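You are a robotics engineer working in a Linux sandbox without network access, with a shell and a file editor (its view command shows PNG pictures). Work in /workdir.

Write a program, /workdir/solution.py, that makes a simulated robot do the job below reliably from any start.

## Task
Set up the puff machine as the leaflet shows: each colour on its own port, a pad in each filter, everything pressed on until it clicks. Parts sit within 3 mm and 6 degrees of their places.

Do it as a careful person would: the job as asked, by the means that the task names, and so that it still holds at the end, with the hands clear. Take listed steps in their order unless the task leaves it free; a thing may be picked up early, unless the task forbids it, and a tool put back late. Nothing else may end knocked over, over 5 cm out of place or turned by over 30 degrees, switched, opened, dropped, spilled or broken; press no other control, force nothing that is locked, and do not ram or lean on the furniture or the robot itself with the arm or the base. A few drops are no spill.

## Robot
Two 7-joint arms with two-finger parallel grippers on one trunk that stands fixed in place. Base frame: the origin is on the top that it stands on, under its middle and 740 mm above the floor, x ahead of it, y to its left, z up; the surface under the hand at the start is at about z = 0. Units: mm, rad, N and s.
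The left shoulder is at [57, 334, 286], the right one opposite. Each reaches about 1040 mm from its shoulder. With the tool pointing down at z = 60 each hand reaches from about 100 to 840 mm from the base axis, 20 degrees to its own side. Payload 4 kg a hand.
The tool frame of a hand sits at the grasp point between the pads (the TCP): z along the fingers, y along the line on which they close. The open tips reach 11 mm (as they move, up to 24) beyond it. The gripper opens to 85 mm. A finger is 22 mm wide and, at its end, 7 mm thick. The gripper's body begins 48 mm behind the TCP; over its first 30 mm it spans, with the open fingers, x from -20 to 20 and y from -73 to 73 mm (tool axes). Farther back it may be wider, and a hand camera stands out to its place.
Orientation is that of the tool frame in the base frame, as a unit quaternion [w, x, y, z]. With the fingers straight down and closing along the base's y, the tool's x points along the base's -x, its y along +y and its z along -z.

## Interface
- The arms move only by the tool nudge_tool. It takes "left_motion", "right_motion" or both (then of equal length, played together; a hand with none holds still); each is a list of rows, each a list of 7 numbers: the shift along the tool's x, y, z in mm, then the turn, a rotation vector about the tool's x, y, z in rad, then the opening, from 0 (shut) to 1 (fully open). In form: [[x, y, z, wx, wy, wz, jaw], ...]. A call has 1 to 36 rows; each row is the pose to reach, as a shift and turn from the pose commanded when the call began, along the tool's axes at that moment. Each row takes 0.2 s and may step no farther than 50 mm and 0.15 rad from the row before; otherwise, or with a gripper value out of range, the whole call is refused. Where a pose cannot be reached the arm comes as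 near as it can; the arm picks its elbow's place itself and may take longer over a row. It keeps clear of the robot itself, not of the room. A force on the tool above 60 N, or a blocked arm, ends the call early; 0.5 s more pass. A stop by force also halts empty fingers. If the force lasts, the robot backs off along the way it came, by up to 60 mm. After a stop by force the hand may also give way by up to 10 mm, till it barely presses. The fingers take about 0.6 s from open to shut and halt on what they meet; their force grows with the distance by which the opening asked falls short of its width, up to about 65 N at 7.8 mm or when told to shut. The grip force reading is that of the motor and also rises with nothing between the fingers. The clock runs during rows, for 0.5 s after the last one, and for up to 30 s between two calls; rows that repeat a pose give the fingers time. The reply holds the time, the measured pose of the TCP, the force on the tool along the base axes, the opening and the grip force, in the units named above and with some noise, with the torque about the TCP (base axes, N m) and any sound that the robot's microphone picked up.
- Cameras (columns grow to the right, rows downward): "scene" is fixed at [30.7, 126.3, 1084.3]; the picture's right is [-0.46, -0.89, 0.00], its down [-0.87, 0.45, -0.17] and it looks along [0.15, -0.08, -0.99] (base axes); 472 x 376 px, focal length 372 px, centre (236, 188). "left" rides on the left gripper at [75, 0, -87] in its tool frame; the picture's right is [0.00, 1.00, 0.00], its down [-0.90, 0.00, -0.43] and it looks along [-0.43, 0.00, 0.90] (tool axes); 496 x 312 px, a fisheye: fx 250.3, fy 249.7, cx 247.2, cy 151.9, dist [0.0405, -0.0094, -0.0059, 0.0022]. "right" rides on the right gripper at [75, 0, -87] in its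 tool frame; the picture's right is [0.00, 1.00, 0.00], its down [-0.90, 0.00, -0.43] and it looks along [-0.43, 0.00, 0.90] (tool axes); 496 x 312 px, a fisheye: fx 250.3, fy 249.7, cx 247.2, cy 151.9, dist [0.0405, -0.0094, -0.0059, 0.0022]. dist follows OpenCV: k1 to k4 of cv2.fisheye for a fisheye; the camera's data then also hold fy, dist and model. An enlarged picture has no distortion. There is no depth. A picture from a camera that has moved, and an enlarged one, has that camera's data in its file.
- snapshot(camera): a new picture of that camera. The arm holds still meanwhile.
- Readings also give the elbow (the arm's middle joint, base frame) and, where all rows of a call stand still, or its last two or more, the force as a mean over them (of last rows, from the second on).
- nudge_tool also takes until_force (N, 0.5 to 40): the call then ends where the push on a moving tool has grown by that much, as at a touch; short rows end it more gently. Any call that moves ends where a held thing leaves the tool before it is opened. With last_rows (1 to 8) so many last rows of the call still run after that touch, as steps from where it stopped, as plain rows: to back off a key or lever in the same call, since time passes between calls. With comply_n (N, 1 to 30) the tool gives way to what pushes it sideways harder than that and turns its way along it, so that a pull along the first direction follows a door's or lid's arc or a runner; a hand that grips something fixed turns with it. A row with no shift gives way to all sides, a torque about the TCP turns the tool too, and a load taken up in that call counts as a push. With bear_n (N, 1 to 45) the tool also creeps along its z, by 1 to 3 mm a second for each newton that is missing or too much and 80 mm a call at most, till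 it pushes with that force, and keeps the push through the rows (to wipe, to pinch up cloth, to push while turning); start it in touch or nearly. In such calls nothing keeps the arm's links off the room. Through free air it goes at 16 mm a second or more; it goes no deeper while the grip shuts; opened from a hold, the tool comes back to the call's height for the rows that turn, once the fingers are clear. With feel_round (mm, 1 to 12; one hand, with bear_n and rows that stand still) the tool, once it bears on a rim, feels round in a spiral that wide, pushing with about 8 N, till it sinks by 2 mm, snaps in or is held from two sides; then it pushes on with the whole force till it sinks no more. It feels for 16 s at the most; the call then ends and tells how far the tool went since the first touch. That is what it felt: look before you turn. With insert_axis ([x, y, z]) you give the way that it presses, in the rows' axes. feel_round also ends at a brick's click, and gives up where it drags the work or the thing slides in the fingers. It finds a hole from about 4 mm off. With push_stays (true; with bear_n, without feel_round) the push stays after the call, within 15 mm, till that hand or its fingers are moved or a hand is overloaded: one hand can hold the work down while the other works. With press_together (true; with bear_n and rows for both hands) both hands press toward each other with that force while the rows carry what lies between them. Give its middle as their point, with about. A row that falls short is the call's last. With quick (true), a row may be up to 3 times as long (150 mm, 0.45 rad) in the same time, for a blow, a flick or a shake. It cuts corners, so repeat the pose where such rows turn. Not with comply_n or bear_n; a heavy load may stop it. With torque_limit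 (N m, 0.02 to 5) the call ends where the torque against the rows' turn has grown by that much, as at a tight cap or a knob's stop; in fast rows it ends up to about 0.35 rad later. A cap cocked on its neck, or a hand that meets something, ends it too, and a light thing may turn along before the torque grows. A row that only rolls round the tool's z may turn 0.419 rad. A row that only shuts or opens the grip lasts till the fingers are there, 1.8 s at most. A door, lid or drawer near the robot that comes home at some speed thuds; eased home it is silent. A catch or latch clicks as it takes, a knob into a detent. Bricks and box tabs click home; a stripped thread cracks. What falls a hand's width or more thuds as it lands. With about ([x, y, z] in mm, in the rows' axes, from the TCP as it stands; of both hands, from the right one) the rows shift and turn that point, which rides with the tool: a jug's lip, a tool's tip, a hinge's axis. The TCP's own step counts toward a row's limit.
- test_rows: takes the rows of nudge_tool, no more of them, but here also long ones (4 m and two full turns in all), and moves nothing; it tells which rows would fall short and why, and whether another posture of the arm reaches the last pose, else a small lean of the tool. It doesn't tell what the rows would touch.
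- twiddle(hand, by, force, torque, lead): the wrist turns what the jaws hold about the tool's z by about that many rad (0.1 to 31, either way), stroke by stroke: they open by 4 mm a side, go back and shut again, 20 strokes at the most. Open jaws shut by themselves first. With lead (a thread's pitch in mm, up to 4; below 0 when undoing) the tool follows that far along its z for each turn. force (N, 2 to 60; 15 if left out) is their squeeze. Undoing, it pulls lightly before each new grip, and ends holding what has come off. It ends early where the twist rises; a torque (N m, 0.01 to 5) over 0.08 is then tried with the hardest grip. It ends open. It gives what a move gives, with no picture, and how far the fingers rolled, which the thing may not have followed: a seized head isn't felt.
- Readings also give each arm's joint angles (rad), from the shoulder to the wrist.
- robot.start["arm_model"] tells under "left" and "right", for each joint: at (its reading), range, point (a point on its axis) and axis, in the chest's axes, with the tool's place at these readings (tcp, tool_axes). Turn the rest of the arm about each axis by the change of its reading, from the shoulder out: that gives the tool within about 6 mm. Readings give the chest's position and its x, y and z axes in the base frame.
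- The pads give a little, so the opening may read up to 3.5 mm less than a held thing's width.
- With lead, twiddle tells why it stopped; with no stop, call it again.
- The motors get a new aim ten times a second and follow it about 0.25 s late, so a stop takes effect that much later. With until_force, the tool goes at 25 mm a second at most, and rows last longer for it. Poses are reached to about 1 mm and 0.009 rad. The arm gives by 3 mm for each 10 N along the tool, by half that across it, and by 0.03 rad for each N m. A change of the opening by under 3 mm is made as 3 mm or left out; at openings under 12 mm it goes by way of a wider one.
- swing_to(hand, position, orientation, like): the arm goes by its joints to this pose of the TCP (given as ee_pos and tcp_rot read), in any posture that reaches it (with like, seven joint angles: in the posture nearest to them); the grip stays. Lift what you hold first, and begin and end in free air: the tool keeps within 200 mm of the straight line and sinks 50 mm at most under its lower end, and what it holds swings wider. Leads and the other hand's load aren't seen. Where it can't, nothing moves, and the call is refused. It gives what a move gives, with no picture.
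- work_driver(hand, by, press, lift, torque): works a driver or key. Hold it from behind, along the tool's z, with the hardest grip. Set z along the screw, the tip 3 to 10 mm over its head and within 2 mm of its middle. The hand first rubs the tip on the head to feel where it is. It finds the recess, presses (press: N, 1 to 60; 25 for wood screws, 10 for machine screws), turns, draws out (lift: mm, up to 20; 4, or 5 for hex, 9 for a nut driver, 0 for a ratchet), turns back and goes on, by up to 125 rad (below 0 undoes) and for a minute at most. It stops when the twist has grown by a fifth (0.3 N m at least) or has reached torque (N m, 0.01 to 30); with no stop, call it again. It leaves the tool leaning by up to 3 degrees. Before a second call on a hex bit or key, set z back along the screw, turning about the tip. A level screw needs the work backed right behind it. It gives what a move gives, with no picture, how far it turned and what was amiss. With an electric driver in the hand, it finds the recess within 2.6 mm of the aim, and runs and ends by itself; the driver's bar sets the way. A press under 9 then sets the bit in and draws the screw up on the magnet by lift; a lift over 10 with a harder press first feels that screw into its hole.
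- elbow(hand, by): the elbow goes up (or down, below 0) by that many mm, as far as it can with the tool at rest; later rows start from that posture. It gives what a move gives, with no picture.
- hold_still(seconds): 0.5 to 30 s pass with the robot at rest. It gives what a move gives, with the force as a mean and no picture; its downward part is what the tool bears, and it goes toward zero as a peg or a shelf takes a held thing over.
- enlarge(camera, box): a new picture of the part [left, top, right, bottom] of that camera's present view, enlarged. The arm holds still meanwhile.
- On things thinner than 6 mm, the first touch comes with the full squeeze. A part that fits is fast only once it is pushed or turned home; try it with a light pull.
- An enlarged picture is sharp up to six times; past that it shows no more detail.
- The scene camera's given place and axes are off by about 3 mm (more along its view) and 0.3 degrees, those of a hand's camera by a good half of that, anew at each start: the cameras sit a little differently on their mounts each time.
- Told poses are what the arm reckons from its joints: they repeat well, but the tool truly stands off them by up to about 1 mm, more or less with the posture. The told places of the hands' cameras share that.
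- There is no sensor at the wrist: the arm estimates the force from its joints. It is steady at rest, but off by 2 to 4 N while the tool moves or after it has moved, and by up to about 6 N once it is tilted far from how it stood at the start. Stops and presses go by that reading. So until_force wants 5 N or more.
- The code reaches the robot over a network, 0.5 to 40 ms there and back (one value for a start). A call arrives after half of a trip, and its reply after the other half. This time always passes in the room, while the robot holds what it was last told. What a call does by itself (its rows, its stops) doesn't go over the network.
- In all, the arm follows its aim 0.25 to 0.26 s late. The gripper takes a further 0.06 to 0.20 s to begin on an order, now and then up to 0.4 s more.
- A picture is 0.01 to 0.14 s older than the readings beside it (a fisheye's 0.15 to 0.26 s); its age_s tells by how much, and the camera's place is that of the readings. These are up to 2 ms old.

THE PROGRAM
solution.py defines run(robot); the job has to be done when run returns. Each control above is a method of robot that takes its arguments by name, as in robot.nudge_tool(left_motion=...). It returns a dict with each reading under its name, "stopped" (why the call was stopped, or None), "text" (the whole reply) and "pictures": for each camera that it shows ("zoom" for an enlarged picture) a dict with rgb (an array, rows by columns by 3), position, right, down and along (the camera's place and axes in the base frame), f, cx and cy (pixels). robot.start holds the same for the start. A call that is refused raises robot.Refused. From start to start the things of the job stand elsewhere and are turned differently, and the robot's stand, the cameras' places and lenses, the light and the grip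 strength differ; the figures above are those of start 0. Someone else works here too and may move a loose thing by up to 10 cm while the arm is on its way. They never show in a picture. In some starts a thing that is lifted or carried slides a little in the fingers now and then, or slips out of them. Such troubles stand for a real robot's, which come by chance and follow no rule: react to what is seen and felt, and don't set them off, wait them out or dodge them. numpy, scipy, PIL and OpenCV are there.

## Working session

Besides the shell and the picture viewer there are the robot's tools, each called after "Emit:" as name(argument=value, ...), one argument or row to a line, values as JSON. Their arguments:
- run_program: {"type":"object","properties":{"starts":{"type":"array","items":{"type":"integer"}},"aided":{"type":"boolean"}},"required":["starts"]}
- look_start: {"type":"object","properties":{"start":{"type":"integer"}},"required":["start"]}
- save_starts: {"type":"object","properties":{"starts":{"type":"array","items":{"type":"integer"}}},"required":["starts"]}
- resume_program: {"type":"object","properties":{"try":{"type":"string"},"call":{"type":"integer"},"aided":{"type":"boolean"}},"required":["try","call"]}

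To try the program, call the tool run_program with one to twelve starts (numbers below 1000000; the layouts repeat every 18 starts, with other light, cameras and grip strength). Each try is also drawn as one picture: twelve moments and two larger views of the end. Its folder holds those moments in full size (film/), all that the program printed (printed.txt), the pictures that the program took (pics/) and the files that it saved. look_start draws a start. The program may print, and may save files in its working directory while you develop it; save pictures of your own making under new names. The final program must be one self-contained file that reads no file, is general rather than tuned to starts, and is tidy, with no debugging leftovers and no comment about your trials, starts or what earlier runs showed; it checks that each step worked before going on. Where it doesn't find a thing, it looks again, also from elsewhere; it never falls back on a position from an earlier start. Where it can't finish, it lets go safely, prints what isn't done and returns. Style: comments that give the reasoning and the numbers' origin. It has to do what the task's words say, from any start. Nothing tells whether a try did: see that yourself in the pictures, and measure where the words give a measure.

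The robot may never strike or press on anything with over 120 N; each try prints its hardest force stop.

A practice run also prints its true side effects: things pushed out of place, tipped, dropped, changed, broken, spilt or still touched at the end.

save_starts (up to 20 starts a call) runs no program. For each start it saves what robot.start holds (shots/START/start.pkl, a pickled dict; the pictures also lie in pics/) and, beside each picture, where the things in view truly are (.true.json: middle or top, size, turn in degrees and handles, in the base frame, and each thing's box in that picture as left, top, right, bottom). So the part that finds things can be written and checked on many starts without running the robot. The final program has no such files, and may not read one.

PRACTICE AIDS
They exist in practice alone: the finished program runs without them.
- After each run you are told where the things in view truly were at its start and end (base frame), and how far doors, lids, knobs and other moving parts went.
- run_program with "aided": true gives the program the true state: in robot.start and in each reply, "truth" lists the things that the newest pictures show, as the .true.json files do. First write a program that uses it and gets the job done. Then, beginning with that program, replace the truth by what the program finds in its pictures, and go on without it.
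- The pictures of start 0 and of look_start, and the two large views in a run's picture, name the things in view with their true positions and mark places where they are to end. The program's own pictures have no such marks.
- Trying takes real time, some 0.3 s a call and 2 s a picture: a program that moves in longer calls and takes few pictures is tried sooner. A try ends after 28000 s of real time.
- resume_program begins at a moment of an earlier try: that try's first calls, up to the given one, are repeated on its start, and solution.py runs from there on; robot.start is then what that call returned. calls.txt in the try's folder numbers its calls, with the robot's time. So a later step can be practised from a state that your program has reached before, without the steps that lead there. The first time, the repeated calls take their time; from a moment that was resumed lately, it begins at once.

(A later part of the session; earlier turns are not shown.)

```bash
cd /workdir; cat src/g_parts.py
```

```text
# ---------------------------------------------------------------- finding and measuring the parts

class Thing:
    """A part or port at a pose. quality tells how well it matched its last picture, 0 to 1."""

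    def __init__(self, kind, colour, foot, axis=EZ):
        self.kind, self.colour, self.shape = kind, colour, SHAPES[kind]
        self.foot, self.axis = np.array(foot, float), unit(axis)
        self.quality = 0.0

    def __str__(self):
        return self.kind if self.kind in ("pad", "flow tube") else f"{self.colour} {self.kind}"

    @property
    def middle(self):
        return self.at(self.shape.length / 2)

    @property
    def bottom(self):
        return self.foot[2] + self.shape.lowest(self.axis)

    @property
    def tilt(self):
        return angle(self.axis, EZ)

    def at(self, height):
        return self.foot + height * self.axis

    def put(self, foot, axis):
        other = Thing(self.kind, self.colour, foot, axis)
        other.quality = self.quality
        return other

    def turned(self, axis):
        """About its middle."""
        return self.put(self.middle - unit(axis) * self.shape.length / 2, axis)

    def lowered(self, floor, view):
        """Shifted along the line of sight till it rests at that height, if one is given."""
        sight = unit(self.middle - view.eye)
        return self if floor is None else self.put(self.foot + sight * (floor - self.bottom) / min(sight[2], -0.3), self.axis)

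    def rated(self, quality):
        self.quality = float(quality)
        return self

    def carried(self, position, axes):
        """From the tool frame into the base frame."""
        return self.put(position + axes @ self.foot, axes @ self.axis)

    def in_tool(self, position, axes):
        return self.put((self.foot - position) @ axes, self.axis @ axes)

    def solids(self, grown=0.0):
        return [drum(r + grown, low - grown, high + grown, self.foot, frame_of(self.axis))
                for r, low, high in self.shape.drums]

    def hulls(self, drums):
        """For each of the drums, points round both its ends."""
        circle = np.array([level(a) for a in np.arange(24) * np.pi / 12]) @ frame_of(self.axis).T
        return [np.vstack([self.at(low) + r * circle, self.at(high) + r * circle]) for r, low, high in drums]


def paint(outlines, size):
    """A mask of the convex hulls of lists of pixel positions."""
    mask = np.zeros(size[::-1], np.uint8)
    for pixels in outlines:
        corners = np.round((np.clip(pixels, -3000, 3000) - 0.5) * 8).astype(np.int32)
        cv2.fillConvexPoly(mask, cv2.convexHull(corners), 1, shift=3)
    return mask


def find_edges(thing, view, reach, blockers):
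    """Looks for the thing's edges within reach (mm) of where its pose puts them.

    Returns the points in view, the way across each edge, how far that way the picture has it,
    how sure that is (0 to 1) and which points are on the silhouette.
    """
    axes = frame_of(thing.axis)
    local, across, outer = thing.shape.edges((view.eye - thing.foot) @ axes)
    points, across = thing.foot + local @ axes.T, across @ axes.T
    seen = view.frames(points - reach * across) & view.frames(points + reach * across)
    # Starting a little toward the eye, so that what it stands on or in doesn't hide it.
    lifted = points + 1.5 * unit(view.eye - points)
    for side in (-0.7, 0.7):
        seen &= ~blockers.hides(lifted + side * across, view.eye)
    local, points, across, outer = local[seen], points[seen], across[seen], outer[seen]
    if len(points) == 0:
        return points, across, np.zeros(0), np.zeros(0), outer
    pixel = np.linalg.norm(thing.middle - view.eye) / view.f[0]
    blur = max(0.14, 0.1 * reach, 0.6 * pixel)
    offsets = np.linspace(-1, 1, 61) * (reach + 2.5 * blur)
    cell = offsets[1] - offsets[0]
    profiles = view.sample(view.rgb, points[:, None] + offsets[:, None] * across[:, None])
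    slope = ndimage.gaussian_filter1d(profiles, blur / cell, axis=1, order=1) / cell
    # Scaled to the share of the brightness by which a sharp step would change it.
    scale = 2.5 * np.hypot(blur, 1.3 * pixel)
    strength = scale * np.linalg.norm(slope, axis=2) / (np.linalg.norm(profiles, axis=2).mean(axis=1)[:, None] + 25)
    if thing.colour != "white":
        # On the silhouette its own colour has to end; shadows and other things' edges don't do that.
        low, high = thing.shape.painted[0][1], thing.shape.painted[-1][2]
        own = outer & (local[:, 2] >= low) & (local[:, 2] <= high)
        ending = -scale * ndimage.gaussian_filter1d(tint(profiles, thing.colour), 2 * blur / cell, axis=1, order=1) / cell
        strength[own] = (0.5 * np.minimum(strength, 0.5) * (0.4 + np.clip(ending / 0.08, 0, 1.6))
                         + np.maximum(ending, 0) * (reach > 1.5))[own]
    inner = strength[:, 1:-1]
    peaks = (inner > strength[:, :-2]) & (inner >= strength[:, 2:]) & (np.abs(offsets[1:-1]) <= reach)
    k = 1 + (peaks * inner / (1 + (offsets[1:-1] / reach) ** 2)).argmax(axis=1)
    before, peak, after = (strength[np.arange(len(k)), k + d] for d in (-1, 0, 1))
    shift = offsets[k] + cell * np.clip(0.5 * (after - before) / np.maximum(2 * peak - before - after, 1e-6), -1, 1)
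    sure = peaks.any(axis=1) * np.clip((peak - 0.02) / 0.07, 0, 1)
    if thing.kind == "pad" and reach > 1.2:     # its faint rim would latch onto its white face, 2.5 mm in
        sure *= np.hypot(local[:, 0], local[:, 1]) < 18
    return points, across, shift, sure, outer


def fit(thing, view, blockers, reaches=(3, 2, 1.3, 0.9, 0.7), loose=(15, 15, 15), wobble=0.3, floor=None,
        loose_axes=np.eye(3), square_to=None):
    """The pose near the given one whose edges lie on those of the picture.

    loose (mm, along loose_axes) and wobble (rad) tell how well the given pose is known; floor is
    the height that its lowest point rests on, square_to a direction that its axis is square to.
    """
    first = thing
    for reach in reaches:
        points, across, shift, sure, outer = find_edges(thing, view, reach, blockers)
        if sure.sum() < 8:
            return first.put(first.foot, first.axis).rated(0.0)
        middle, pivots = thing.middle, frame_of(thing.axis)[:, :2]
        rows = np.column_stack([across, np.cross(points - middle, across) @ pivots])
        known_rows = np.diag(1 / np.r_[loose, wobble, wobble])
        known_rows[:3, :3] = known_rows[:3, :3] @ loose_axes.T
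        known = known_rows @ np.r_[first.middle - middle, np.cross(thing.axis, first.axis) @ pivots]
        if square_to is not None:
            known_rows = np.vstack([known_rows, np.r_[0, 0, 0, np.cross(thing.axis, square_to) @ pivots] / 0.005])
            known = np.r_[known, -thing.axis @ square_to / 0.005]
        if floor is not None:
            rise = [(thing.shape.lowest(turn(0.02 * p) @ thing.axis) - thing.shape.lowest(turn(-0.02 * p) @ thing.axis))
                    / 0.04 - thing.shape.length / 2 * np.cross(p, thing.axis)[2] for p in pivots.T]
            known_rows = np.vstack([known_rows, np.r_[EZ, rise] / 0.1])
            known = np.r_[known, (floor - thing.bottom) / 0.1]
        change = np.zeros(5)
        for spread in (0.8, 0.4, 0.3, 0.25):
            # Edge points are good to some 0.2 mm, but neighbours err alike: ten count as one.
            weight = sure / (1 + ((shift - rows @ change) / (spread * reach)) ** 2) ** 2 / (10 * 0.2 ** 2)
            change = np.linalg.solve(rows.T @ (weight[:, None] * rows) + known_rows.T @ known_rows,
                                     rows.T @ (weight * shift) + known_rows.T @ known)
        axis = turn(pivots @ change[3:]) @ thing.axis
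        thing = thing.put(middle + change[:3] - axis * thing.shape.length / 2, axis)
    close = 0.3 + 0.5 * np.linalg.norm(thing.middle - view.eye) / view.f[0]
    matched = sure / (1 + ((shift - rows @ change) / close) ** 4)
    return thing.rated(matched.sum() / (len(matched) + 6))


def polish(thing, view, blockers, floor=None):
    """Fits again from other tilts: a disc seen nearly along its axis looks much alike in several."""
    for _ in range(3):
        sight = unit(view.eye - thing.middle)
        axes = [thing.axis, 2 * (thing.axis @ sight) * sight - thing.axis]
        axes += [turn(0.22 * frame_of(thing.axis) @ level(a)) @ thing.axis for a in np.arange(4) * np.pi / 2]
        best = max((fit(thing.turned(axis).lowered(floor, view), view, blockers, (2, 1.3, 0.9, 0.7),
                        loose=(15, 15, 6), floor=floor) for axis in axes), key=lambda each: each.quality)
        if best.quality < thing.quality + 0.015:
            break
        thing = best
    return thing


def floors_under(point, view, things, fixtures):
    """The heights of the table and of the flat tops that a thing seen toward the point may lie on."""
    def over(height):
        return view.at_height(view.project(point), height + 9)

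    floors = {0.0} | {fixture.top for fixture in fixtures if fixture.carries(over(fixture.top))}
    for thing in things:
        top = thing.at(thing.shape.length)
        if thing.shape.radius > 15 and thing.tilt < 0.1 and apart(over(top[2]), top) < thing.shape.radius + 4:
            floors.add(round(top[2]))
    return floors


# The tilts (degrees) in which each kind can come to rest, alone or leaning on something.
RESTS = {"cup": (0, 17, 35, 163, 180), "cover": (0, 17, 35, 90, 148, 180), "seal": (0, 65, 90, 115, 180),
         "e-cigarette": (0, 90), "pad": (0, 22, 90), "flow tube": (0, 90)}
IN_BLOCK = {"e-cigarette": 4.0, "flow tube": 12.0}      # the foot's height when it stands in a block
KINDS = {"red": ("cup", "cover", "seal", "e-cigarette"), "green": ("cup", "cover", "seal", "e-cigarette"),
         "white": ("pad", "flow tube")}


class Patch:
    """A picture round one spot, redrawn square to the line of sight at 1 mm to the pixel."""
    SIZE = 240

    def __init__(self, view, spot):
        self.view, self.spot = view, spot
        self.axes, self.distance = frame_of(unit(spot - view.eye)), np.linalg.norm(spot - view.eye)
        self.points = self.point(np.dstack(np.meshgrid(*[np.arange(self.SIZE) + 0.5] * 2)))
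        self.framed = view.frames(self.points)
        self.rgb = view.sample(view.rgb, self.points)

    def point(self, pixels):
        return self.spot + (pixels - self.SIZE / 2) @ self.axes[:, :2].T

    def project(self, points):
        local = (points - self.view.eye) @ self.axes
        return local[..., :2] / local[..., 2:] * self.distance + self.SIZE / 2

    def silhouette(self, thing, drums=None):
        return paint([self.project(hull) for hull in thing.hulls(drums or thing.shape.painted)], (self.SIZE,) * 2)

    def behind(self, solids):
        """Where the solids hide the spot's height."""
        way = self.points[::2, ::2].reshape(-1, 3) - self.view.eye
        ends = self.view.eye + way * (self.spot[2] - self.view.eye[2]) / np.minimum(way[:, 2:], -1)
        hidden = Space(solids).hides(ends, self.view.eye).reshape(self.SIZE // 2, -1).astype(np.uint8)
        return cv2.dilate(cv2.resize(hidden, (self.SIZE,) * 2), np.ones((5, 5))) > 0

    def shows(self, colour, table):
        """0 to 1: how surely each pixel has the colour. table marks pixels that may be bare table."""
        if colour != "white":
            return np.clip((tint(self.rgb, colour) - 0.05) / 0.07, 0, 1) * self.framed
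        grey = self.rgb.min(axis=2)
        bare = grey[table & (grey > 0.8 * self.rgb.max(axis=2))]
        ground = np.percentile(bare, 60) if len(bare) else 255
        return np.clip((grey / (ground + 1) - 1.06) / 0.08, 0, 1) * self.framed


def guesses(patch, evidence, colour, kinds, floors):
    """Slides each kind's silhouette in each resting pose over the evidence; gives the best few."""
    found, leeway = [], 32
    for kind, floor in itertools.product(kinds, floors):
        shape = SHAPES[kind]
        centre = (shape.painted[0][1] + shape.painted[-1][2]) / 2
        for tilt in np.radians(RESTS[kind]):
            bottom = IN_BLOCK[kind] if tilt == 0 and kind in IN_BLOCK else floor
            tried = []
            for heading in np.radians(np.arange(0, 360, 12) if np.sin(tilt) > 0.01 else [0]):
                axis = np.cos(tilt) * EZ + np.sin(tilt) * level(heading)
                height = bottom - shape.lowest(axis) + centre * axis[2]
                seen_at = patch.view.at_height(patch.view.project(patch.spot), height)
                mask = patch.silhouette(Thing(kind, colour, seen_at - centre * axis, axis))
                x, y, w, h = cv2.boundingRect(mask)
                if w == 0:
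                    continue
                x0, y0 = max(x - leeway, 0), max(y - leeway, 0)
                scores = cv2.matchTemplate(evidence[y0:y + h + leeway, x0:x + w + leeway],
                                           mask[y:y + h, x:x + w].astype(np.float32), cv2.TM_CCORR)
                _, score, _, (dx, dy) = cv2.minMaxLoc(scores)
                pixel = patch.view.project(patch.point(np.array([x0 + dx - x, y0 + dy - y]) + patch.SIZE / 2))
                tried.append((score, Thing(kind, colour, patch.view.at_height(pixel, height) - centre * axis, axis)))
            tried.sort(key=lambda pair: -pair[0])
            # A silhouette often looks alike from two sides; the edges will tell.
            found += tried[:1] + [pair for pair in tried if angle(pair[1].axis, tried[0][1].axis) > 0.5][:1]
    found.sort(key=lambda pair: -pair[0])
    return [thing for score, thing in found if score > max(0.7 * found[0][0], 40)][:18]


def recognise(view, spot, colour, kinds, known, fixtures):
    """What of the colour lies at the spot besides the known things, as a fitted Thing, or None."""
    patch = Patch(view, spot)
    solids = view.robot_solids + [solid for other in known + fixtures for solid in other.solids()]
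    pale = view.robot_solids + [solid for other in fixtures if other.kind != "machine" for solid in other.solids()]
    floors = floors_under(spot, view, known, fixtures)
    hidden = patch.behind(solids)
    shown = patch.shows(colour, patch.framed & ~hidden)
    if colour == "white":
        shown[patch.behind(pale)] = 0
    for thing in known:
        if thing.colour == colour and apart(thing.middle, spot) < 250:
            shown[cv2.dilate(patch.silhouette(thing), np.ones((3, 3))) > 0] = 0
    evidence = np.where(hidden | ~patch.framed, shown, 2.5 * shown - 1.5).astype(np.float32)
    blockers = Space(solids)

    def score(thing):
        return max(evidence[patch.silhouette(thing) > 0].sum(), 0) ** 0.5 * thing.quality * (thing.bottom > -9)

    fitted = [fit(guess, view, blockers, loose=(15, 15, 6)) for guess in guesses(patch, evidence, colour, kinds, floors)]
    fitted = sorted((thing for thing in fitted if thing.quality > 0.35), key=score)[-2:]
    best = max((polish(thing, view, blockers) for thing in fitted), key=score, default=None)
    return best if best and best.quality > 0.45 and score(best) > 0 else None


def blobs(view, colour, known, fixtures):
    """Where a view shows the colour apart from the known things: (point, area in mm^2) each."""
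    masked = [fixture for fixture in fixtures
              if fixture.kind == "leaflet" or (fixture.kind == "block" and colour == "white")]
    free = view.free * view.clear_of([solid for fixture in masked for solid in fixture.solids()] or ROBOT_BASE)
    for thing in known:
        if thing.colour == colour and view.frames(thing.middle, -60):
            margin = 1 + 2 * int(1.5 + 2 * view.f[0] / np.linalg.norm(thing.middle - view.eye))
            own = paint([view.project(hull) for hull in thing.hulls(thing.shape.drums)], view.size)
            free = free * (1 - cv2.dilate(own, np.ones((margin, margin))))
    if colour == "white":
        window = min(1 + 2 * int(60 * view.f[0] / view.eye[2]), 255)
        mask = (lightness(view.rgb, window) > 0.11) & (tint(view.rgb, "blue") > -0.3)
    else:
        mask = tint(view.rgb, colour) > 0.13
    _, _, stats, centres = cv2.connectedComponentsWithStats((mask * free).astype(np.uint8))
    found = []
    for (_, _, width, height, count), centre in zip(stats[1:], centres[1:] + 0.5):
        point = view.at_height(centre, 14)
        pixel = np.linalg.norm(point - view.eye) / view.f[0]
        least = 250 if colour == "white" else 30
        if count >= 6 and least < count * pixel ** 2 < 8000 and max(width, height) * pixel < 190:
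            found.append((point, count * pixel ** 2))
    return found


def calibrate(hand, views, ports):
    """Finds the error of the hand camera's told place together with the ports' places.

    The views are from all round and from two heights: only the true camera place lets each
    port stand at the same spot in all of them. Returns the ports as this hand reckons them.
    """
    ports, error = [port.put(port.foot, EZ) for port in ports], np.zeros(6)
    blockers = [Space(view.robot_solids) for view in views]
    # As the task states: about 2 mm and 0.2 degrees; the ports' places are free.
    firmness = 1 / np.r_[[2.0] * 3, [0.003] * 3, [20.0] * 2 * len(ports)]
    for reach in (6, 4, 2.5, 1.5, 1, 0.8):
        rows, shifts, sures = [], [], []
        for view, blocking in zip(views, blockers):
            view.correct(error)
            for k, port in enumerate(ports):
                points, across, shift, sure, outer = find_edges(port, view, reach, blocking)
                row = np.zeros((len(points), len(firmness)))
                row[:, :3] = -across @ view.axes
                row[:, 3:6] = -np.cross(points - view.eye, across) @ view.axes
                row[:, 6 + 2 * k:8 + 2 * k] = across[:, :2]
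                rows.append(row)
                shifts.append(shift)
                sures.append(sure * (outer | (reach < 2)))
        rows, shift, sure = np.vstack(rows), np.concatenate(shifts), np.concatenate(sures)
        change = np.zeros(len(firmness))
        for spread in (1.0, 0.6, 0.4):
            weight = sure / (1 + ((shift - rows @ change) / (spread * reach)) ** 2) ** 2 / (10 * 0.25 ** 2)
            change = np.linalg.solve(rows.T @ (weight[:, None] * rows) + np.diag(firmness ** 2),
                                     rows.T @ (weight * shift) - firmness ** 2 * np.r_[error, 0 * change[6:]])
        error = error + change[:6]
        for port, step in zip(ports, change[6:].reshape(-1, 2)):
            port.foot[:2] += step
    matched = (sure * (np.abs(shift - rows @ change) < 0.5)).sum() / max(len(sure), 1)
    if matched < 0.4:
        raise Trouble(f"the ports match only {matched:.0%} of their edges in the {hand.side} camera")
    hand.camera_error = error
    return [port.rated(matched) for port in ports]
```

```bash
cd /workdir; cat src/h_scene.py src/i_survey.py
```

```text
# ---------------------------------------------------------------- getting about without touching

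def spare(clearance, least, ample):
    """A cost: infinite below the least clearance, 1 there, 0 from the ample one on."""
    return np.inf if clearance < least else max((ample - clearance) / (ample - least), 0) ** 2


class Scene:
    """What is known to stand where, and the two hands moving and looking among it."""

    def __init__(self, robot):
        readings = dict(robot.start)
        self.hands = [Hand(robot, readings, side) for side in ("left", "right")]
        self.fixtures, self.loose = [], []
        self.stacks = {}            # by colour: the port and what is fitted on it
        self.failed_grips = []      # their poses; others are preferred from then on
        self.last_seen = {}         # by kind and colour: where a part went missing
        # Walls aren't mapped. The table is a rectangle square to the machine, so the smallest
        # such rectangle round everything seen on it is free of walls; leaving it has a cost.
        self.indoors = [hand.pose[0][:2] for hand in self.hands] + [(0, 385), (0, -385), (-60, 0), (520, 0)]
        self.table_axes = np.eye(2)
        self.rests = {hand: self.rest_angles(hand, 0.0) for hand in self.hands}

    def other(self, hand):
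        return self.hands[hand is self.hands[0]]

    def things(self):
        return self.loose + [thing for stack in self.stacks.values() for thing in stack]

    def solids(self, without=()):
        return [solid for item in self.fixtures + self.things() if item not in without for solid in item.solids()]

    def obstacles(self, hand, without=()):
        """What this hand has to keep clear of while the other rests."""
        other = self.other(hand)
        return Space(ROBOT_BASE + self.solids(without) + other.solids(self.rests[other]))

    def outdoors(self, points):
        """How far the points stand out of the rectangle known to be free of walls."""
        known, points = np.array(self.indoors) @ self.table_axes, points[..., :2] @ self.table_axes
        return np.maximum(np.maximum(known.min(axis=0) - points, points - known.max(axis=0)).max(axis=-1), 0)

    def clearances(self, space, hand, angles, gap):
        """Room round fingers, gripper body and arm; the fingers' height; the way out of doors."""
        elbow, wrist, position, axes = hand.forward(angles)
        fingers, body = (position + points @ axes.T for points in gripper_skin(round(gap)))
        arm = np.vstack([np.linspace(position - 200 * axes[:, 2], wrist, 4), np.linspace(wrist, elbow, 8)[1:]])
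        return (space.distance(fingers, 30).min(), min(space.distance(body, 40).min(), body[:, 2].min()),
                min(space.distance(arm, 110).min(), arm[:, 2].min()) - 52, fingers[:, 2].min(),
                max(self.outdoors(body).max(), self.outdoors(np.r_[wrist[:2] + 50, 0]),
                    self.outdoors(np.r_[wrist[:2] - 50, 0])))

    def crowding(self, space, hand, angles, gap, tight=True):
        """The cost of a posture's nearness to things. Only gripping may come tight."""
        fingers, body, arm, height, outdoors = self.clearances(space, hand, angles, gap)
        if height < (0.5 if tight else 30):
            return np.inf
        return (4 * spare(fingers, *((0.8, 6) if tight else (18, 30)))
                + 3 * spare(body, *((3.5, 18) if tight else (18, 40))) + 2 * spare(arm, 5, 45) + (outdoors / 60) ** 2)

    def rest_angles(self, hand, outward):
        """Drawn in and high, turned outward by so much, the camera toward the middle."""
        heading = outward * hand.outward
        position = hand.shoulder * (1, 1, 0) + 215 * level(heading) + 400 * EZ
        return hand.joints(position, about_z(heading + hand.outward * np.pi / 2) @ DOWN)[0]

    def choose_rests(self):
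        for hand in self.hands:
            for outward in (1.2, 0.9, 0.6, 0.3, 0.0):
                angles = self.rest_angles(hand, outward)
                if self.clearances(Space(ROBOT_BASE), hand, angles, FULL_GAP)[4] == 0 or outward == 0:
                    self.rests[hand] = angles
                    break

    def rest(self, hand):
        position, axes = hand.forward(self.rests[hand])[2:]
        if np.linalg.norm(hand.pose[0] - position) > 15:
            self.travel(hand, position, axes, make_room=False)

    def route(self, space, hand, position, axes):
        """The lowest way to a pose that has room, as lists of joint angles between its corners."""
        ends = [hand.pose, (position, axes)]
        load = skin(hand.load.solids(), 12) if hand.load else None

        def room(angles):
            fingers, body, arm, height, outdoors = self.clearances(space, hand, angles, hand.gap)
            if load is not None:
                _, _, tcp, tool = hand.forward(angles)
                points = tcp + load @ tool.T
                fingers, height = min(fingers, space.distance(points, 30).min()), min(height, points[:, 2].min())
            return min(fingers, body, arm + 10, height), outdoors

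        def raised(pose, height):
            for rise in np.linspace(max(height - pose[0][2], 0), 0, 6):
                angles, cost = hand.joints(pose[0] + rise * EZ, pose[1])
                if cost < np.inf:
                    break
            return angles

        first, last = (hand.joints(*pose)[0] for pose in ends)
        (room_first, out_first), (room_last, out_last) = room(first), room(last)
        wanted, allowed = min(20, room_first - 1, room_last - 1), max(out_first, out_last, 15) + 10
        best = (-np.inf, None)
        for rise, radius in [(0, 0), (50, 0), (100, 0), (160, 0), (100, 400), (230, 0), (200, 400), (300, 330)]:
            height = min(min(pose[0][2] for pose in ends) + rise, 400)
            corners = [first, raised(ends[0], height), raised(ends[1], height), last]
            if radius:      # by way of an upright pose in front of the shoulder
                middle = (corners[1] + corners[2]) / 2
                via = hand.joints(hand.shoulder * (1, 1, 0) + radius * level(middle[0]) + height * EZ, DOWN)[0]
                corners.insert(2, np.r_[via[:6], middle[6]])
            legs = [hand.arc(a, b) for a, b in zip(corners, corners[1:]) if np.abs(a - b).max() > 1e-3] or [[last]]
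            path = np.vstack([first] + legs)
            least = np.inf
            for angles in np.vstack([path[1:], (path[1:] + path[:-1]) / 2]):
                clear, outdoors = room(angles)
                least = min(least, clear - max(outdoors - allowed, 0) / 10)
                if least < min(best[0], wanted):
                    break
            if least >= wanted:
                return legs
            best = max(best, (least, legs), key=lambda pair: pair[0])
        if best[0] < min(4, wanted):
            raise Trouble(f"the {hand.side} hand has no clear way to {position.round()}")
        return best[1]

    def travel(self, hand, position, axes, make_room=True):
        if make_room:
            self.rest(self.other(hand))
        space = Space(ROBOT_BASE + self.solids() + self.other(hand).solids())
        # The arm lags its aim and so cuts corners; a repeated pose lets it catch up.
        poses = [pose for leg in self.route(space, hand, position, axes)
                 for pose in zip(*hand.forward(np.vstack([leg, leg[-1]]))[2:])]
        stopped = hand.follow(poses[:-1])
        if stopped:
            raise Trouble(f"the {hand.side} hand was stopped on its way: {stopped}")
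        # The arm shares the tool's roll with its elbow, which creeps round over many moves.
        # A swing sets that right but grips anew, so with a load it is done only if it has to be.
        planned, actual = hand.joints(position, axes)[0], hand.reading("joint angles") * hand.signs
        crept = max(np.linalg.norm(hand.reading("elbow") - hand.forward(planned)[0]) / 100, np.abs(actual - planned).max())
        if crept > (2 if hand.load else 0.75) or (crept > 0.3 and self.clearances(space, hand, actual, hand.gap)[2] < 15):
            hand.swing(position, axes)
        if np.linalg.norm(hand.pose[0] - position) > 10 or angle(hand.pose[1][:, 0], axes[:, 0]) > 0.1:
            raise Trouble(f"the {hand.side} hand did not get to {position.round()}")

    def picture(self, hand, control, **arguments):
        # A picture is up to 0.26 s older than its camera data, so the arm has to come to rest first.
        hand.call("hold_still", seconds=0.5)
        picture = hand.call(control, camera=hand.side, **arguments)["pictures"]["zoom" if arguments else hand.side]
        return View(picture, hand, hand.solids_in_own_view() + self.other(hand).solids() + ROBOT_BASE)

    def snapshot(self, hand):
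        return self.picture(hand, "snapshot")

    def close_up(self, hand, points, margin):
        """An enlarged picture of the points with a margin (mm) round them."""
        position, axes = hand.pose
        local = ((np.atleast_2d(points) - position) @ axes - CAMERA) @ CAMERA_AXES
        distance = np.linalg.norm(local, axis=1, keepdims=True)
        pixels = (248, 154) + 255 * np.arccos(local[:, 2:] / distance) * unit(local[:, :2])
        low, high = (pixels - 255 * margin / distance).min(axis=0), (pixels + 255 * margin / distance).max(axis=0)
        half = int(np.clip((high - low).max() / 2, 42, 155))       # six times is as sharp as it gets
        x, y = np.clip((low + high) / 2, half, np.array([496, 312]) - half).astype(int).tolist()
        return self.picture(hand, "enlarge", box=[x - half, y - half, x + half, y + half])

    def vantages(self, hand, spot, distance, rolls=12):
        """Poses that have the spot in the middle of the picture, with their joint angles and costs."""
        heading = np.arctan2(*(spot - hand.shoulder)[1::-1])
        leans, turns = np.array(list(itertools.product((0, 0.3, 0.6, 0.85, -0.3), np.arange(rolls) + 0.5))).T
        axes = about_z(heading) @ about_y(-leans) @ about_z(turns * 2 * np.pi / rolls) @ DOWN
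        positions = spot - axes @ (CAMERA + distance * CAMERA_AXES[:, 2])
        angles, costs = hand.joints(positions, axes)
        slant = np.arccos(-(axes @ CAMERA_AXES[:, 2])[:, 2])
        return positions, axes, angles, costs + np.abs(leans) + ((slant - 0.45) / 0.3) ** 2

    def approach(self, spot, distance, unlike=(), hands=None):
        """Takes a camera to where it sees the spot well, if it can from another side than before."""
        around = spot + np.array([0 * EZ] + [14 * level(a) for a in np.arange(8) * np.pi / 4])
        sight = Space(ROBOT_BASE + self.solids([thing for thing in self.things() if apart(thing.middle, spot) < 20]))
        around = around[sight.distance(around, 5) > 0]
        options = []
        for hand in hands or self.hands:
            now = hand.joints(*hand.pose)[0]
            resting = np.abs(now - self.rests[hand]).max() < 0.2
            for scale in (1, 1.3):
                for position, axes, angles, cost in zip(*self.vantages(hand, spot, scale * distance)):
                    eye = position + axes @ CAMERA
                    cost += 0.25 * np.abs(angles - now).max() + 0.5 * resting + 3 * (scale - 1)
                    cost += sum(6 * max(1 - angle(eye - spot, before - spot) / 0.7, 0) for before in unlike)
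                    options.append((cost, hand, position, axes, angles, eye))
        spaces, best = {hand: self.obstacles(hand) for hand in self.hands}, (np.inf,)
        for cost, hand, position, axes, angles, eye in sorted(options, key=lambda option: option[0]):
            if cost >= best[0]:
                break
            cost += self.crowding(spaces[hand], hand, angles, FULL_GAP, tight=False)
            cost += 8 * sight.hides(around, eye).mean() if len(around) else 0
            if cost < best[0]:
                best = (cost, hand, position, axes)
        if best[0] == np.inf:
            raise Trouble(f"no camera gets to see {spot.round()}")
        _, hand, position, axes = best
        if hand.load is None and hand.opening < FULL_GAP:
            hand.set_opening(FULL_GAP)
        self.travel(hand, position, axes)
        return hand


# ---------------------------------------------------------------- learning what is where

# The leaflet's steps in its order: the kind and the colour of the port that it goes over.
STEPS = [(kind, colour) for kind in ("cup", "pad", "cover", "seal", "e-cigarette") for colour in ("red", "green")]
STEPS.append(("flow tube", "white"))


def own_colour(kind, port_colour):
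    return "white" if kind in KINDS["white"] else port_colour


class Survey(Scene):
    """Finds the fixtures and the parts, and finds again what has been moved or dropped."""

    def start_up(self):
        """Both hands straight up over the tallest thing (the leaflet, 265 mm), then to rest."""
        for hand in self.hands:
            position, axes = hand.pose
            hand.go(np.r_[position[:2], max(position[2], 385)], axes)
        for hand in sorted(self.hands, key=lambda hand: -hand.outward * hand.pose[0][1]):
            # A hand starts at its roll joint's limit, at either end of the range.
            position, axes = hand.pose
            roll = (hand.reading("joint angles") * hand.signs)[6]
            hand.go(position, axes @ about_z(-np.sign(roll) * max(abs(roll) - 1.6, 0)))
            hand.swing(*hand.pose)
            self.travel(hand, *hand.forward(self.rests[hand])[2:], make_room=False)

    def panorama(self, hand, station):
        """Four snapshots all round from one place; the camera slants, so they cover the table."""
        heading = np.arctan2(*(station - hand.shoulder)[1::-1])
        poses = [about_z(heading + (k + 0.5) * np.pi / 2) @ DOWN for k in range(4)]
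        roll = hand.joints(*hand.pose)[0][6]
        views = []
        for axes in sorted(poses, key=lambda axes: -np.sign(roll) * hand.joints(station, axes)[0][6]):
            self.travel(hand, station, axes)
            views.append(self.snapshot(hand))
        return views

    @staticmethod
    def balance(hand, views):
        """Most of what the camera sees is the grey table, which gives its colour cast."""
        points = table_grid(10)[25:70, 50:130].copy()
        pixels = np.vstack([view.sample(view.picture["rgb"], points)[view.sample(view.free, points) > 0.99]
                            for view in views]) + 1.0
        hand.colour_cast = np.median(pixels / pixels.mean(axis=1, keepdims=True), axis=0)
        for view in views:
            view.balance(hand.colour_cast)

    def find_fixtures(self):
        """Returns the snapshots that it took."""
        views, found = [], None
        for x, y in ((400, 170), (520, 60), (280, 100)):
            for hand in self.hands:
                views += self.panorama(hand, np.array([x, y * hand.outward, 400.0]))
                self.balance(hand, [view for view in views if view.hand is hand])
            found = find_machine(views)
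            if found is None:
                continue
            machine, ports = found
            leaflet = find_leaflet(views, machine)
            self.fixtures = [machine] + ([leaflet] if leaflet else [])
            self.fixtures += find_blocks(views, self.fixtures)
            self.stacks = {colour: [Thing("port", colour, foot)] for colour, foot in ports.items()}
            if len(self.fixtures) == 4:
                break
        if not self.fixtures:
            raise Trouble("the machine was not found")
        self.table_axes = self.fixtures[0].axes[:2, :2]
        self.indoors += list(skin(self.solids(), 300)[:, :2])
        return views

    def calibrate_cameras(self, views):
        """Also places the ports exactly, and the machine's body by them."""
        machine, ports = self.fixtures[0], [stack[0] for stack in self.stacks.values()]
        tops = np.array([port.at(14) for port in ports])
        found = []
        for hand in self.hands[::-1]:
            space, poses = self.obstacles(hand), []
            # High enough to pass over e-cigarettes in the blocks, which aren't placed yet.
            for distance, rolls in ((235, (1, 4, 7, 10)), (370, (2, 8))):
                positions, axes, angles, costs = self.vantages(hand, tops.mean(axis=0), distance)
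                for roll in rolls:
                    tried = {k: costs[k] + abs(k % 12 - roll) + self.crowding(space, hand, angles[k], FULL_GAP, False)
                             for k in range(len(costs))
                             if abs(k % 12 - roll) <= 1 and costs[k] < np.inf and positions[k][2] > 140}
                    k = min(tried, key=tried.get, default=None)
                    if k is not None and tried[k] < np.inf:
                        poses.append((angles[k][6], positions[k], axes[k]))
            if len(poses) < 3:
                continue
            close, side = [], np.sign(hand.joints(*hand.pose)[0][6])
            for _, position, axes in sorted(poses, key=lambda pose: -side * pose[0]):
                self.travel(hand, position, axes)
                close.append(self.close_up(hand, tops, 26))
            found.append(calibrate(hand, close, ports))
            views.append(self.snapshot(hand))
        if not found:
            raise Trouble("no hand gets over the machine")
        for port, measured in zip(ports, zip(*found)):
            port.foot = np.mean([each.foot for each in measured], axis=0)
        for view in views:
            view.correct(view.hand.camera_error)
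        # The ports stand on the body's middle line, the outer ones 35 mm from its ends.
        first, *_, last = sorted((port.foot for port in ports), key=lambda foot: foot @ machine.axes[:, 0])
        machine = Fixture("machine", [*(first + last)[:2] / 2, np.arctan2(*(last - first)[1::-1])])
        machine.size[0] = apart(first, last) / 2 + 35.5
        self.fixtures[0] = machine
        pale = [np.log(view.rgb.min(axis=2) + 4) for view in views]
        self.fixtures = [Fixture("block", settle_outline(views, pale, old.place, block_outline, (3, 2, 2), 0.3)[0])
                         if old.kind == "block" else old for old in self.fixtures]

    def missing(self, colour):
        """The kinds of this colour of which not all are known."""
        held = [hand.load for hand in self.hands if hand.load]
        return [kind for kind in KINDS[colour] if (2 if kind == "pad" else 1) > sum(
            (thing.kind, thing.colour) == (kind, colour) for thing in self.things() + held)]

    def note(self, thing):
        """Takes a part in; a record of it at another place is out of date then."""
        same = [old for old in self.loose if (old.kind, old.colour) == (thing.kind, thing.colour)]
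        if thing.kind not in self.missing(thing.colour):
            if not same:
                return
            self.loose.remove(min(same, key=lambda old: apart(old.middle, thing.middle)))
        self.loose.append(thing)
        self.indoors += [thing.middle[:2] - 45, thing.middle[:2] + 45]

    def rested(self, thing, view, without=()):
        """The size in one picture gives the height to some 3 mm; what it rests on gives it exactly.

        Of poses that match about as well, the plainer one is taken: flat on a top, then leaning.
        """
        others = [other for other in self.things() if other not in without]
        blockers = Space(view.robot_solids + self.solids(without))
        if thing.kind in IN_BLOCK and thing.tilt < 0.1 and thing.bottom < 24:
            return fit(thing.turned(EZ).lowered(IN_BLOCK[thing.kind], view), view, blockers,
                       (4, 2.5, 1.5, 1, 0.8), loose=(3, 3, 0.1), wobble=0.015)
        options = [(0, polish(thing, view, blockers))] if thing.bottom > 4 else []
        for floor in floors_under(thing.middle, view, others, self.fixtures):
            if thing.bottom - floor > 15 or (floor - thing.bottom > 15 and floor > 0):
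                continue
            leaning = polish(fit(thing.lowered(floor, view), view, blockers, floor=floor), view, blockers, floor)
            options.append((0.04, leaning))
            if abs(leaning.axis[2]) > 0.9:
                options.append((0.12, fit(leaning.turned(EZ * leaning.axis[2]).lowered(floor, view), view, blockers,
                                          wobble=1e-4, floor=floor)))
            elif abs(leaning.axis[2]) < 0.25:
                options.append((0.12, fit(leaning.turned(leaning.axis * (1, 1, 0)).lowered(floor, view), view, blockers,
                                          floor=floor, square_to=EZ)))
        # No part lies inside a pad; what seems to, lies on it.
        pads = [other for other in others if other.kind == "pad"]
        best = max(options, key=lambda pair: pair[0] + pair[1].quality - 0.3 * any(
            apart(pad.middle, pair[1].middle) < 20 and pair[1].bottom < pad.middle[2] for pad in pads))[1]
        return best.turned(-best.axis) if best.kind == "pad" and best.axis[2] < 0 else best     # its faces are alike

    def take_in(self, view, spot, colour, radius=45):
        """Recognises what the picture shows of the colour near the spot."""
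        tried = []
        for _ in range(4):
            near = [(area, point) for point, area in blobs(view, colour, self.things(), self.fixtures)
                    if apart(point, spot) < radius + np.sqrt(area) / 2 and all(apart(point, p) > 4 for p in tried)]
            if not near:
                break
            point = max(near, key=lambda pair: pair[0])[1]
            tried.append(point)
            thing = recognise(view, point, colour, KINDS[colour], self.things(), self.fixtures)
            if thing and view.frames(thing.middle, 10):
                self.note(self.rested(thing, view))

    def look_at_block(self, block, unlike=()):
        """Finds what stands in its holes; returns where the camera was."""
        holes = block.origin + np.outer(BLOCK_HOLES, block.axes[:, 0])
        # From its side, so that the things in it don't hide each other.
        ends = [block.origin + 300 * EZ + side * 140 * block.axes[:, 0] for side in (-1, 1)]
        hand = self.approach(block.origin + 50 * EZ, 330, [*ends, *unlike])
        view = self.close_up(hand, np.vstack([holes + 24 * EZ, holes + 108 * EZ]), 22)
        for colour in KINDS:
            for kind in set(self.missing(colour)) & set(IN_BLOCK):
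                blockers = Space(view.robot_solids + self.solids())
                tried = [fit(Thing(kind, colour, hole + IN_BLOCK[kind] * EZ), view, blockers, (4, 2.5, 1.5, 1, 0.8),
                             loose=(3, 3, 0.1), wobble=0.01) for hole in holes]
                painted = [thing for thing in tried if thing.quality > 0.4 and (colour == "white" or np.median(tint(
                    view.sample(view.rgb, np.linspace(thing.at(35), thing.at(85), 9)[None]), colour)) > 0.15)]
                if painted:
                    self.note(max(painted, key=lambda thing: thing.quality))
        return view.eye

    def follow_up(self, views, colours, visited):
        """Goes to look closely at what the snapshots show of missing parts."""
        for colour in colours:
            while self.missing(colour):
                seen = [blob for view in views for blob in blobs(view, colour, self.things(), self.fixtures)]
                points = np.array([point for point, _ in seen])
                options = []
                for point, area in seen:
                    eyes = [eye for old, old_colour, eye in visited if old_colour == colour and apart(old, point) < 25]
                    # A part lies still in all views; ghosts of tall or far things don't.
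                    votes = min((np.linalg.norm(points - point, axis=1) < 15).sum(), 3)
                    reach = min(apart(point, hand.shoulder) for hand in self.hands)
                    if len(eyes) < 2 and reach < 1000 and point[0] > 0 and self.outdoors(point) < 300:
                        unlike_pad = abs(np.log(area / 950)) if colour == "white" else -np.log(area) / 8
                        options.append((3 * len(eyes) - votes + unlike_pad + self.outdoors(point) / 100, point, eyes))
                if not options or sum(old_colour == colour for _, old_colour, _ in visited) > 14:
                    break
                _, point, eyes = min(options, key=lambda option: option[0])
                visited.append((point, colour, point + 300 * EZ))
                try:
                    hand = self.approach(point, 290, eyes)
                except Trouble:
                    continue
                view = self.close_up(hand, point, 72)
                visited[-1] = (point, colour, view.eye)
                for each in KINDS:
                    if self.missing(each):
                        self.take_in(view, point, each)

    def survey(self):
        self.start_up()
        views = self.find_fixtures()
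        self.choose_rests()
        self.calibrate_cameras(views)
        for block in self.fixtures:
            if block.kind == "block":
                self.look_at_block(block)
        self.follow_up(views, KINDS, [])
        self.choose_rests()

    def search(self, kind, colour, near=None):
        """Looks for a missing part: where it was last, then all over the table."""
        machine, visited = self.fixtures[0], []
        spots = [] if near is None else [near * (1, 1, 0)] * 2
        spots += [machine.origin + machine.axes @ (x, y, 0)
                  for x in (0, -280, 280, -520, 520) for y in (-130, 130)]
        blocks = [block for block in self.fixtures if block.kind == "block" and kind in IN_BLOCK and near is None]
        for block in blocks:
            eyes = []
            while kind in self.missing(colour) and len(eyes) < 2:
                eyes.append(self.look_at_block(block, eyes))
        eyes = []
        for spot in spots:
            if kind not in self.missing(colour):
                return
            try:
                hand = self.approach(spot, 400, eyes[-1:])
            except Trouble:
                continue
            view = self.snapshot(hand)
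            eyes.append(view.eye)
            self.follow_up([view], [colour], visited)
```

```bash
cd /workdir; cat src/j_grips.py; cat dev/x_log.py dev/x_run.py
```

```text
# ---------------------------------------------------------------- planning grips

@dataclasses.dataclass
class Grip:
    """How a kind of part is held and where it ends. Heights on the part count from its foot."""
    width: float        # across the wall that the pads bear on
    wall: tuple         # from and to which height that wall runs
    lowest: tuple       # how far down the fingers may reach and still clear the socket
    opening: float      # asked of the fingers: shut, but for the soft pad and the rubber seal
    gap: float          # what the fingers then read
    seat: float         # the foot's height over the table once it is fitted
    entry: float        # how far above that it meets its socket


GRIPS = {"cup": Grip(50, (13.6, 23.2), (9, 12.5, 5), 0, 49.5, 44.3, 12),
         "pad": Grip(40, (1, 13), (6.6,), 36, 40, 68, 5),
         "cover": Grip(52.5, (0, 17), (3,), 0, 52, 68.3, 5),
         "seal": Grip(19, (9, 25), (10.3,), 14, 16.5, 88.3, 9),
         "e-cigarette": Grip(8.5, (30, 104), (70,), 0, 9.5, 99.3, 14),
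         "flow tube": Grip(21.8, (82, 92), (74,), 0, 21.5, 44.3, 12)}
HOVER = 85.0        # from this far above, the camera sees past the fingers and what they hold


@dataclasses.dataclass
class Hold:
    """A part in the tool frame, with width, opening and gap as in a Grip."""
    part: Thing
    width: float
    opening: float
    gap: float
    cost: float = 0.0
    fitting: bool = True        # else the fingers are over its foot, and it can only be moved

    def fills(self, gap):
        """Whether the fingers have the part between them when they read that gap."""
        return max(self.opening + 0.6, self.gap - 4.5) < gap < self.width + 2.5


def wall_holds(kind, colour, wall, lowests):
    """Across a stretch of its wall, the tool at all slants from along its axis to square to it."""
    grip, found = GRIPS[kind], {}
    tip, wall = tip_reach(grip.gap), np.arange(*wall, 0.25)
    body = Space(gripper(round(grip.gap))[1][4:])
    for degrees, lowest, lying in itertools.product(range(-90, 91, 15), lowests, (False, True)):
        sin, cos = np.sin(np.radians(degrees)), np.cos(np.radians(degrees))
        axis, onward = np.array([sin, 0, -cos]), np.copysign(1, sin) * np.array([cos, 0, sin])
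        # How far the tips' middle goes past the axis: on a lying part their corner stays off the table.
        past = np.arange(min(grip.width / 2 - 1.3 - 11 * cos, 14) if lying and degrees else 14, -12, -0.5)
        feet = tip * EZ - np.outer(past, onward) - (lowest + 11 * abs(sin)) * axis
        x, _, z = np.moveaxis(feet[:, None] + np.outer(wall, axis), -1, 0)
        # The length of wall on the 22 by 37 mm pads; near their edges it counts for less.
        contact = 0.25 * (np.clip(np.minimum(tip - z, 11 - np.abs(x)) / 4, 0, 1) * (tip - z < 37)).sum(axis=1)
        k = np.argmax(np.minimum(contact, 15) - 0.01 * np.abs(x.mean(axis=1)))
        part = Thing(kind, colour, feet[k], axis)
        if contact[k] > 2 and body.distance(skin(part.solids(), 5), 5).min() > 2:
            cost = 10 / min(contact[k], 15) + (degrees / 60) ** 2 + 0.3 * lowests.index(lowest) + 0.4 * (degrees != 0)
            found[degrees, lowest, round(past[k])] = Hold(part, grip.width, grip.opening, grip.gap, cost)
    return list(found.values())


@functools.lru_cache(maxsize=None)
def holds(kind, colour):
    """All ways to hold a part, best first."""
    grip, length = GRIPS[kind], SHAPES[kind].length
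    found = wall_holds(kind, colour, grip.wall, grip.lowest)
    if length < 40:
        # A short part may have fallen on its head, or lie so that only its ends are free.
        wall = (length - grip.wall[1], length - grip.wall[0])
        for hold in wall_holds(kind, colour, wall, (max(wall[0] - 3, 2),)):
            found.append(dataclasses.replace(hold, part=hold.part.turned(-hold.part.axis), cost=hold.cost + 1, fitting=False))
        for axis in (EY, -EY):
            foot = (tip_reach(length) - min(grip.width / 2 - 1.5, 20)) * EZ - axis * length / 2
            found.append(Hold(Thing(kind, colour, foot, axis), length, length - 4, length - 1, 3, False))
    return sorted(found, key=lambda hold: hold.cost)


@dataclasses.dataclass
class Stance:
    """A hand's pose for taking or leaving a part, with the opening that there is room for."""
    cost: float
    hand: Hand
    hold: Hold
    position: np.ndarray
    axes: np.ndarray
    opening: float

    def raised(self, height):
        """On the way in and out: as near to upright as the fingers' planes allow."""
        return self.position + height * unit(EZ - self.axes[2, 1] * self.axes[:, 1]), self.axes


class Planner(Survey):
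    """Chooses hand, hold and turn so that there is room both where a part lies and where it goes."""

    def seat(self, kind, port):
        """The part as it will sit over the port of that colour."""
        return Thing(kind, own_colour(kind, port), np.r_[self.stacks[port][0].foot[:2], GRIPS[kind].seat])

    def stance(self, space, hand, hold, thing, most=np.inf, inertia=0.0):
        """The best turn about the thing's axis for a hold, or None if all cost more than most."""
        axes = frame_of(thing.axis) @ about_z(np.arange(72) * np.pi / 36) @ frame_of(hold.part.axis).T
        positions = thing.foot - axes @ hold.part.foot
        ups = unit(EZ - axes[:, 2, 1:2] * axes[:, :, 1])
        angles, costs = hand.joints(positions, axes)
        lean, roll = np.arccos(np.clip(-axes[:, 2, 2], -1, 1)), np.abs(axes[:, 2, 1])
        costs = (costs + 0.5 * hand.joints(positions + HOVER * ups, axes)[1] + (lean / 1.1) ** 2 + 2 * roll
                 + inertia * np.abs(angles - hand.joints(*hand.pose)[0]).max(axis=1))
        for failed_position, failed_axes in self.failed_grips:
            alike = np.minimum(np.abs(axes[:, :, 1] @ failed_axes[:, 1]), axes[:, :, 2] @ failed_axes[:, 2])
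            costs += 2 * (np.linalg.norm(positions - failed_position, axis=1) < 20) * (alike > 0.95)
        tips = positions[:, 2] + (axes[:, 2] @ gripper_skin(round(hold.gap))[0].T).min(axis=1)
        costs[(tips < 0.5) | (roll > 0.7)] = np.inf
        best = None
        for k in np.argsort(costs):
            if costs[k] >= most:
                break
            shut = costs[k] + self.crowding(space, hand, angles[k], hold.gap) / 2
            for room, penalty in ((16, 0), (10, 0.7), (6, 2), (3.5, 5)):
                if shut + penalty >= most:
                    break
                cost = shut + penalty + self.crowding(space, hand, angles[k], hold.width + room) / 2
                if cost < most and roll[k] > 0.05:      # a slanted way in is not clear by itself
                    higher = hand.joints(positions[k] + 25 * ups[k], axes[k])[0]
                    cost += self.crowding(space, hand, higher, hold.width + room) / 2
                if cost < most:
                    most, best = cost, Stance(cost, hand, hold, positions[k], axes[k], hold.width + room)
        return best

    def buried(self, thing, without):
        """Whether another loose part lies over this one."""
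        others = [solid for other in self.loose if other not in (thing, *without) for solid in other.solids()]
        if not others:
            return False
        points, space = skin(thing.solids(), 5), Space(others)
        now, *lifted = (space.distance(points + rise * EZ, 5).min() for rise in (0, 6, 12, 20))
        return min(lifted) < min(now - 1, -2)

    def plan(self, thing, port=None, without=(), hands=None):
        """The stance for taking the thing so that it can then be fitted over that port, or None."""
        if self.buried(thing, without):
            return None
        best, most, without = None, np.inf, [thing, *without]
        spaces = {hand: (self.obstacles(hand, without), self.obstacles(hand, without + self.stacks.get(port, [])))
                  for hand in hands or self.hands}
        for hold, hand in itertools.product(holds(thing.kind, thing.colour), spaces):
            if hold.cost >= most:
                break
            if port and not hold.fitting:
                continue
            taking = self.stance(spaces[hand][0], hand, hold, thing, most - hold.cost, inertia=0.25)
            if taking is None:
                continue
            taking.cost += hold.cost
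            if port:        # the holds are made to clear the stack that the part goes on
                leaving = self.stance(spaces[hand][1], hand, hold, self.seat(thing.kind, port), most - taking.cost)
                taking.cost += leaving.cost if leaving else np.inf
            if taking.cost < most:
                best, most = taking, taking.cost
        return best

    def free_spots(self, without=()):
        """Bare places on the table, the roomiest and nearest to the middle first."""
        points = table_grid(25).reshape(-1, 3)
        points = points[(self.outdoors(points + 40) + self.outdoors(points - 40) == 0) & (points[:, 0] > 150)]
        room = Space(ROBOT_BASE + self.solids(without)).distance(points + 15 * EZ, 130)
        costs = -room + 0.15 * np.linalg.norm(points - (430, 0, 0), axis=1)
        spots = []
        for k in np.argsort(costs):
            if room[k] > 45 and all(apart(points[k], spot) > 70 for spot in spots):
                spots.append(points[k])
        return spots[:8]

class Recorder:
    """dev: logs replies for offline replay"""
    def __init__(s,robot):
        s.r=robot; s.start=robot.start; s.Refused=robot.Refused; s.log=[s.strip(robot.start)]; s.truth={}; s.see(robot.start)
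    def see(s,r):
        T=r.get('truth',[]); names={t['name'] for t in T if t['name'] not in ('filter pad','parts block')}
        s.truth={k:v for k,v in s.truth.items() if k[0] not in names}
        for t in T: s.truth[(t['name'],tuple(t['centre']))]=t
    def strip(s,r):
        r=dict(r); r['pictures']={k:{a:b for a,b in p.items() if a!='rgb'} for k,p in r.get('pictures',{}).items()}; return r
    def __getattr__(s,n):
        def f(**k):
            try: r=getattr(s.r,n)(**k)
            except s.Refused as e:
                print('REFUSED',n,e); s.log.append({'refused':str(e),'control':n}); raise
            s.log.append({**s.strip(r),'control':n,'args':k}); s.see(r)
            if r.get('stopped') and not k.get('until_force'): print('   stop:',len(s.log)-1,r['stopped'])
            return r
        return f
    def save(s):
        import pickle; pickle.dump(s.log,open('log.pkl','wb'))
def truth_of(rec,th):
    name={'cup':'filter cup','cover':'filter cover'}.get(th.kind,th.kind); name={'pad':'filter pad','flow tube':'flow tube'}.get(th.kind,f'{th.colour} {name}')
    T=[t for t in rec.truth.values() if t['name']==name]
    return min(T,key=lambda t:apart(t['centre'],th.middle)) if T else None
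def against(rec,th):
    t=truth_of(rec,th); s=f'{th} q{th.quality:.2f} tilt {np.degrees(th.tilt):.0f}'
    return s+(f"/{t['tilt']} d{(th.middle-t['centre']).round(1).tolist()}" if t else f' at {th.middle.round(1).tolist()}')

def trace(job,rec):
    import time
    def wrap(name,after):
        f=getattr(job,name)
        def g(*a,**k):
            k0=len(rec.log); r=f(*a,**k); after(r,k0,*a); return r
        setattr(job,name,g)
    def slant(p): return round(np.degrees(np.arctan2(p.axis[0],-p.axis[2])),1)
    def lean(axes): return round(np.degrees(np.arccos(-axes[2,2])))
    wrap('measure',lambda r,k0,*a: print(f'  [{k0}] seen',against(rec,r),file=LOG))
    wrap('take',lambda h,k0,*a: print(f'  [{k0}] took {h.load} {h.side} slant {slant(h.load)} lean {lean(h.pose[1])} gap {h.gap} open {a[1].opening:.0f} cost {a[1].cost:.1f} foot {h.load.foot.round(1)}',file=LOG))
    def ml(r,k0,h,v):
        held=h.load.carried(*h.pose); print(f'  [{k0}] load slant {slant(h.load)} foot {h.load.foot.round(1)} gap {h.gap}',against(rec,held),file=LOG)
    wrap('measure_load',ml)
    def aim(s,k0,h,c):
        foot=s.position+s.axes@h.load.foot; print(f'  [{k0}] aim lean {lean(s.axes)} socket-port {(foot-job.stacks[c][0].foot)[:2].round(1)}',file=LOG); job._st=s
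    wrap('aim',aim)
    def curve(k0,h):
        z=job._st.position if h.load else np.array([0,0,job._deep+4])
        return ' '.join(f"{r[h.side+'_ee_pos'][2]-z[2]:.1f}:{r[h.side+'_force'][2]:.0f}({r[h.side+'_force'][0]:.0f},{r[h.side+'_force'][1]:.0f})"+('*' if 'snap' in r['text'] else '') for r in rec.log[k0:] if 'clock' in r)
    def ins(r,k0,h,*a):
        for k in range(k0,len(rec.log)):
            r=rec.log[k]; ar=r.get('args',{})
            if ar.get('until_force') or ar.get('feel_round'): print(f"  [{k}] {'feel' if ar.get('feel_round') else 'touch'} at",(np.array(r[h.side+'_ee_pos'])-job._st.position).round(1),r['stopped'] if ar.get('feel_round') else '',file=LOG)
    wrap('insert',ins)
    _s=job.stance
    wrap('press',lambda r,k0,h,*a: setattr(job,'_deep',a[1]) or print(f'  [{k0}] press',curve(k0-2,h),file=LOG))
    wrap('inspect',lambda r,k0,*a: print(f'  [{k0}] inspect',r and against(rec,r),r and (r.foot-job.seat(r.kind,a[2]).foot).round(1),(truth_of(rec,job.seat(a[1],a[2])) or {}).get('centre'),file=LOG))
    wrap('set_down',lambda r,k0,*a: print(f'[{k0}] set down {job.loose[-1]} at {job.loose[-1].middle.round()}'))
    wrap('search',lambda r,k0,*a: print(f'[{k0}..{len(rec.log)}] search',a[:2]))
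    def sv(r,k0):
        print('cams',[h.camera_error.round(4).tolist() for h in job.hands],[f.kind for f in job.fixtures],{c:s[0].foot.round(1).tolist() for c,s in job.stacks.items()},file=LOG)
        for th in job.loose: print('  ',against(rec,th),file=LOG)
    wrap('survey',sv)
    wrap('step',lambda r,k0,*a: print(f'[{k0}..{len(rec.log)}] step',a,r,'t',job.hands[0].readings['clock'],file=LOG))

def run(robot):
    import time
    global LOG
    LOG=open('trace.txt','w')
    rec=Recorder(robot); job=Job(rec); t=time.process_time(); trace(job,rec)
    try: work(job)
    finally:
        rec.save(); print('cpu',round(time.process_time()-t),'snaps',sum('snap' in r.get('text','') for r in rec.log)); LOG.close()
```

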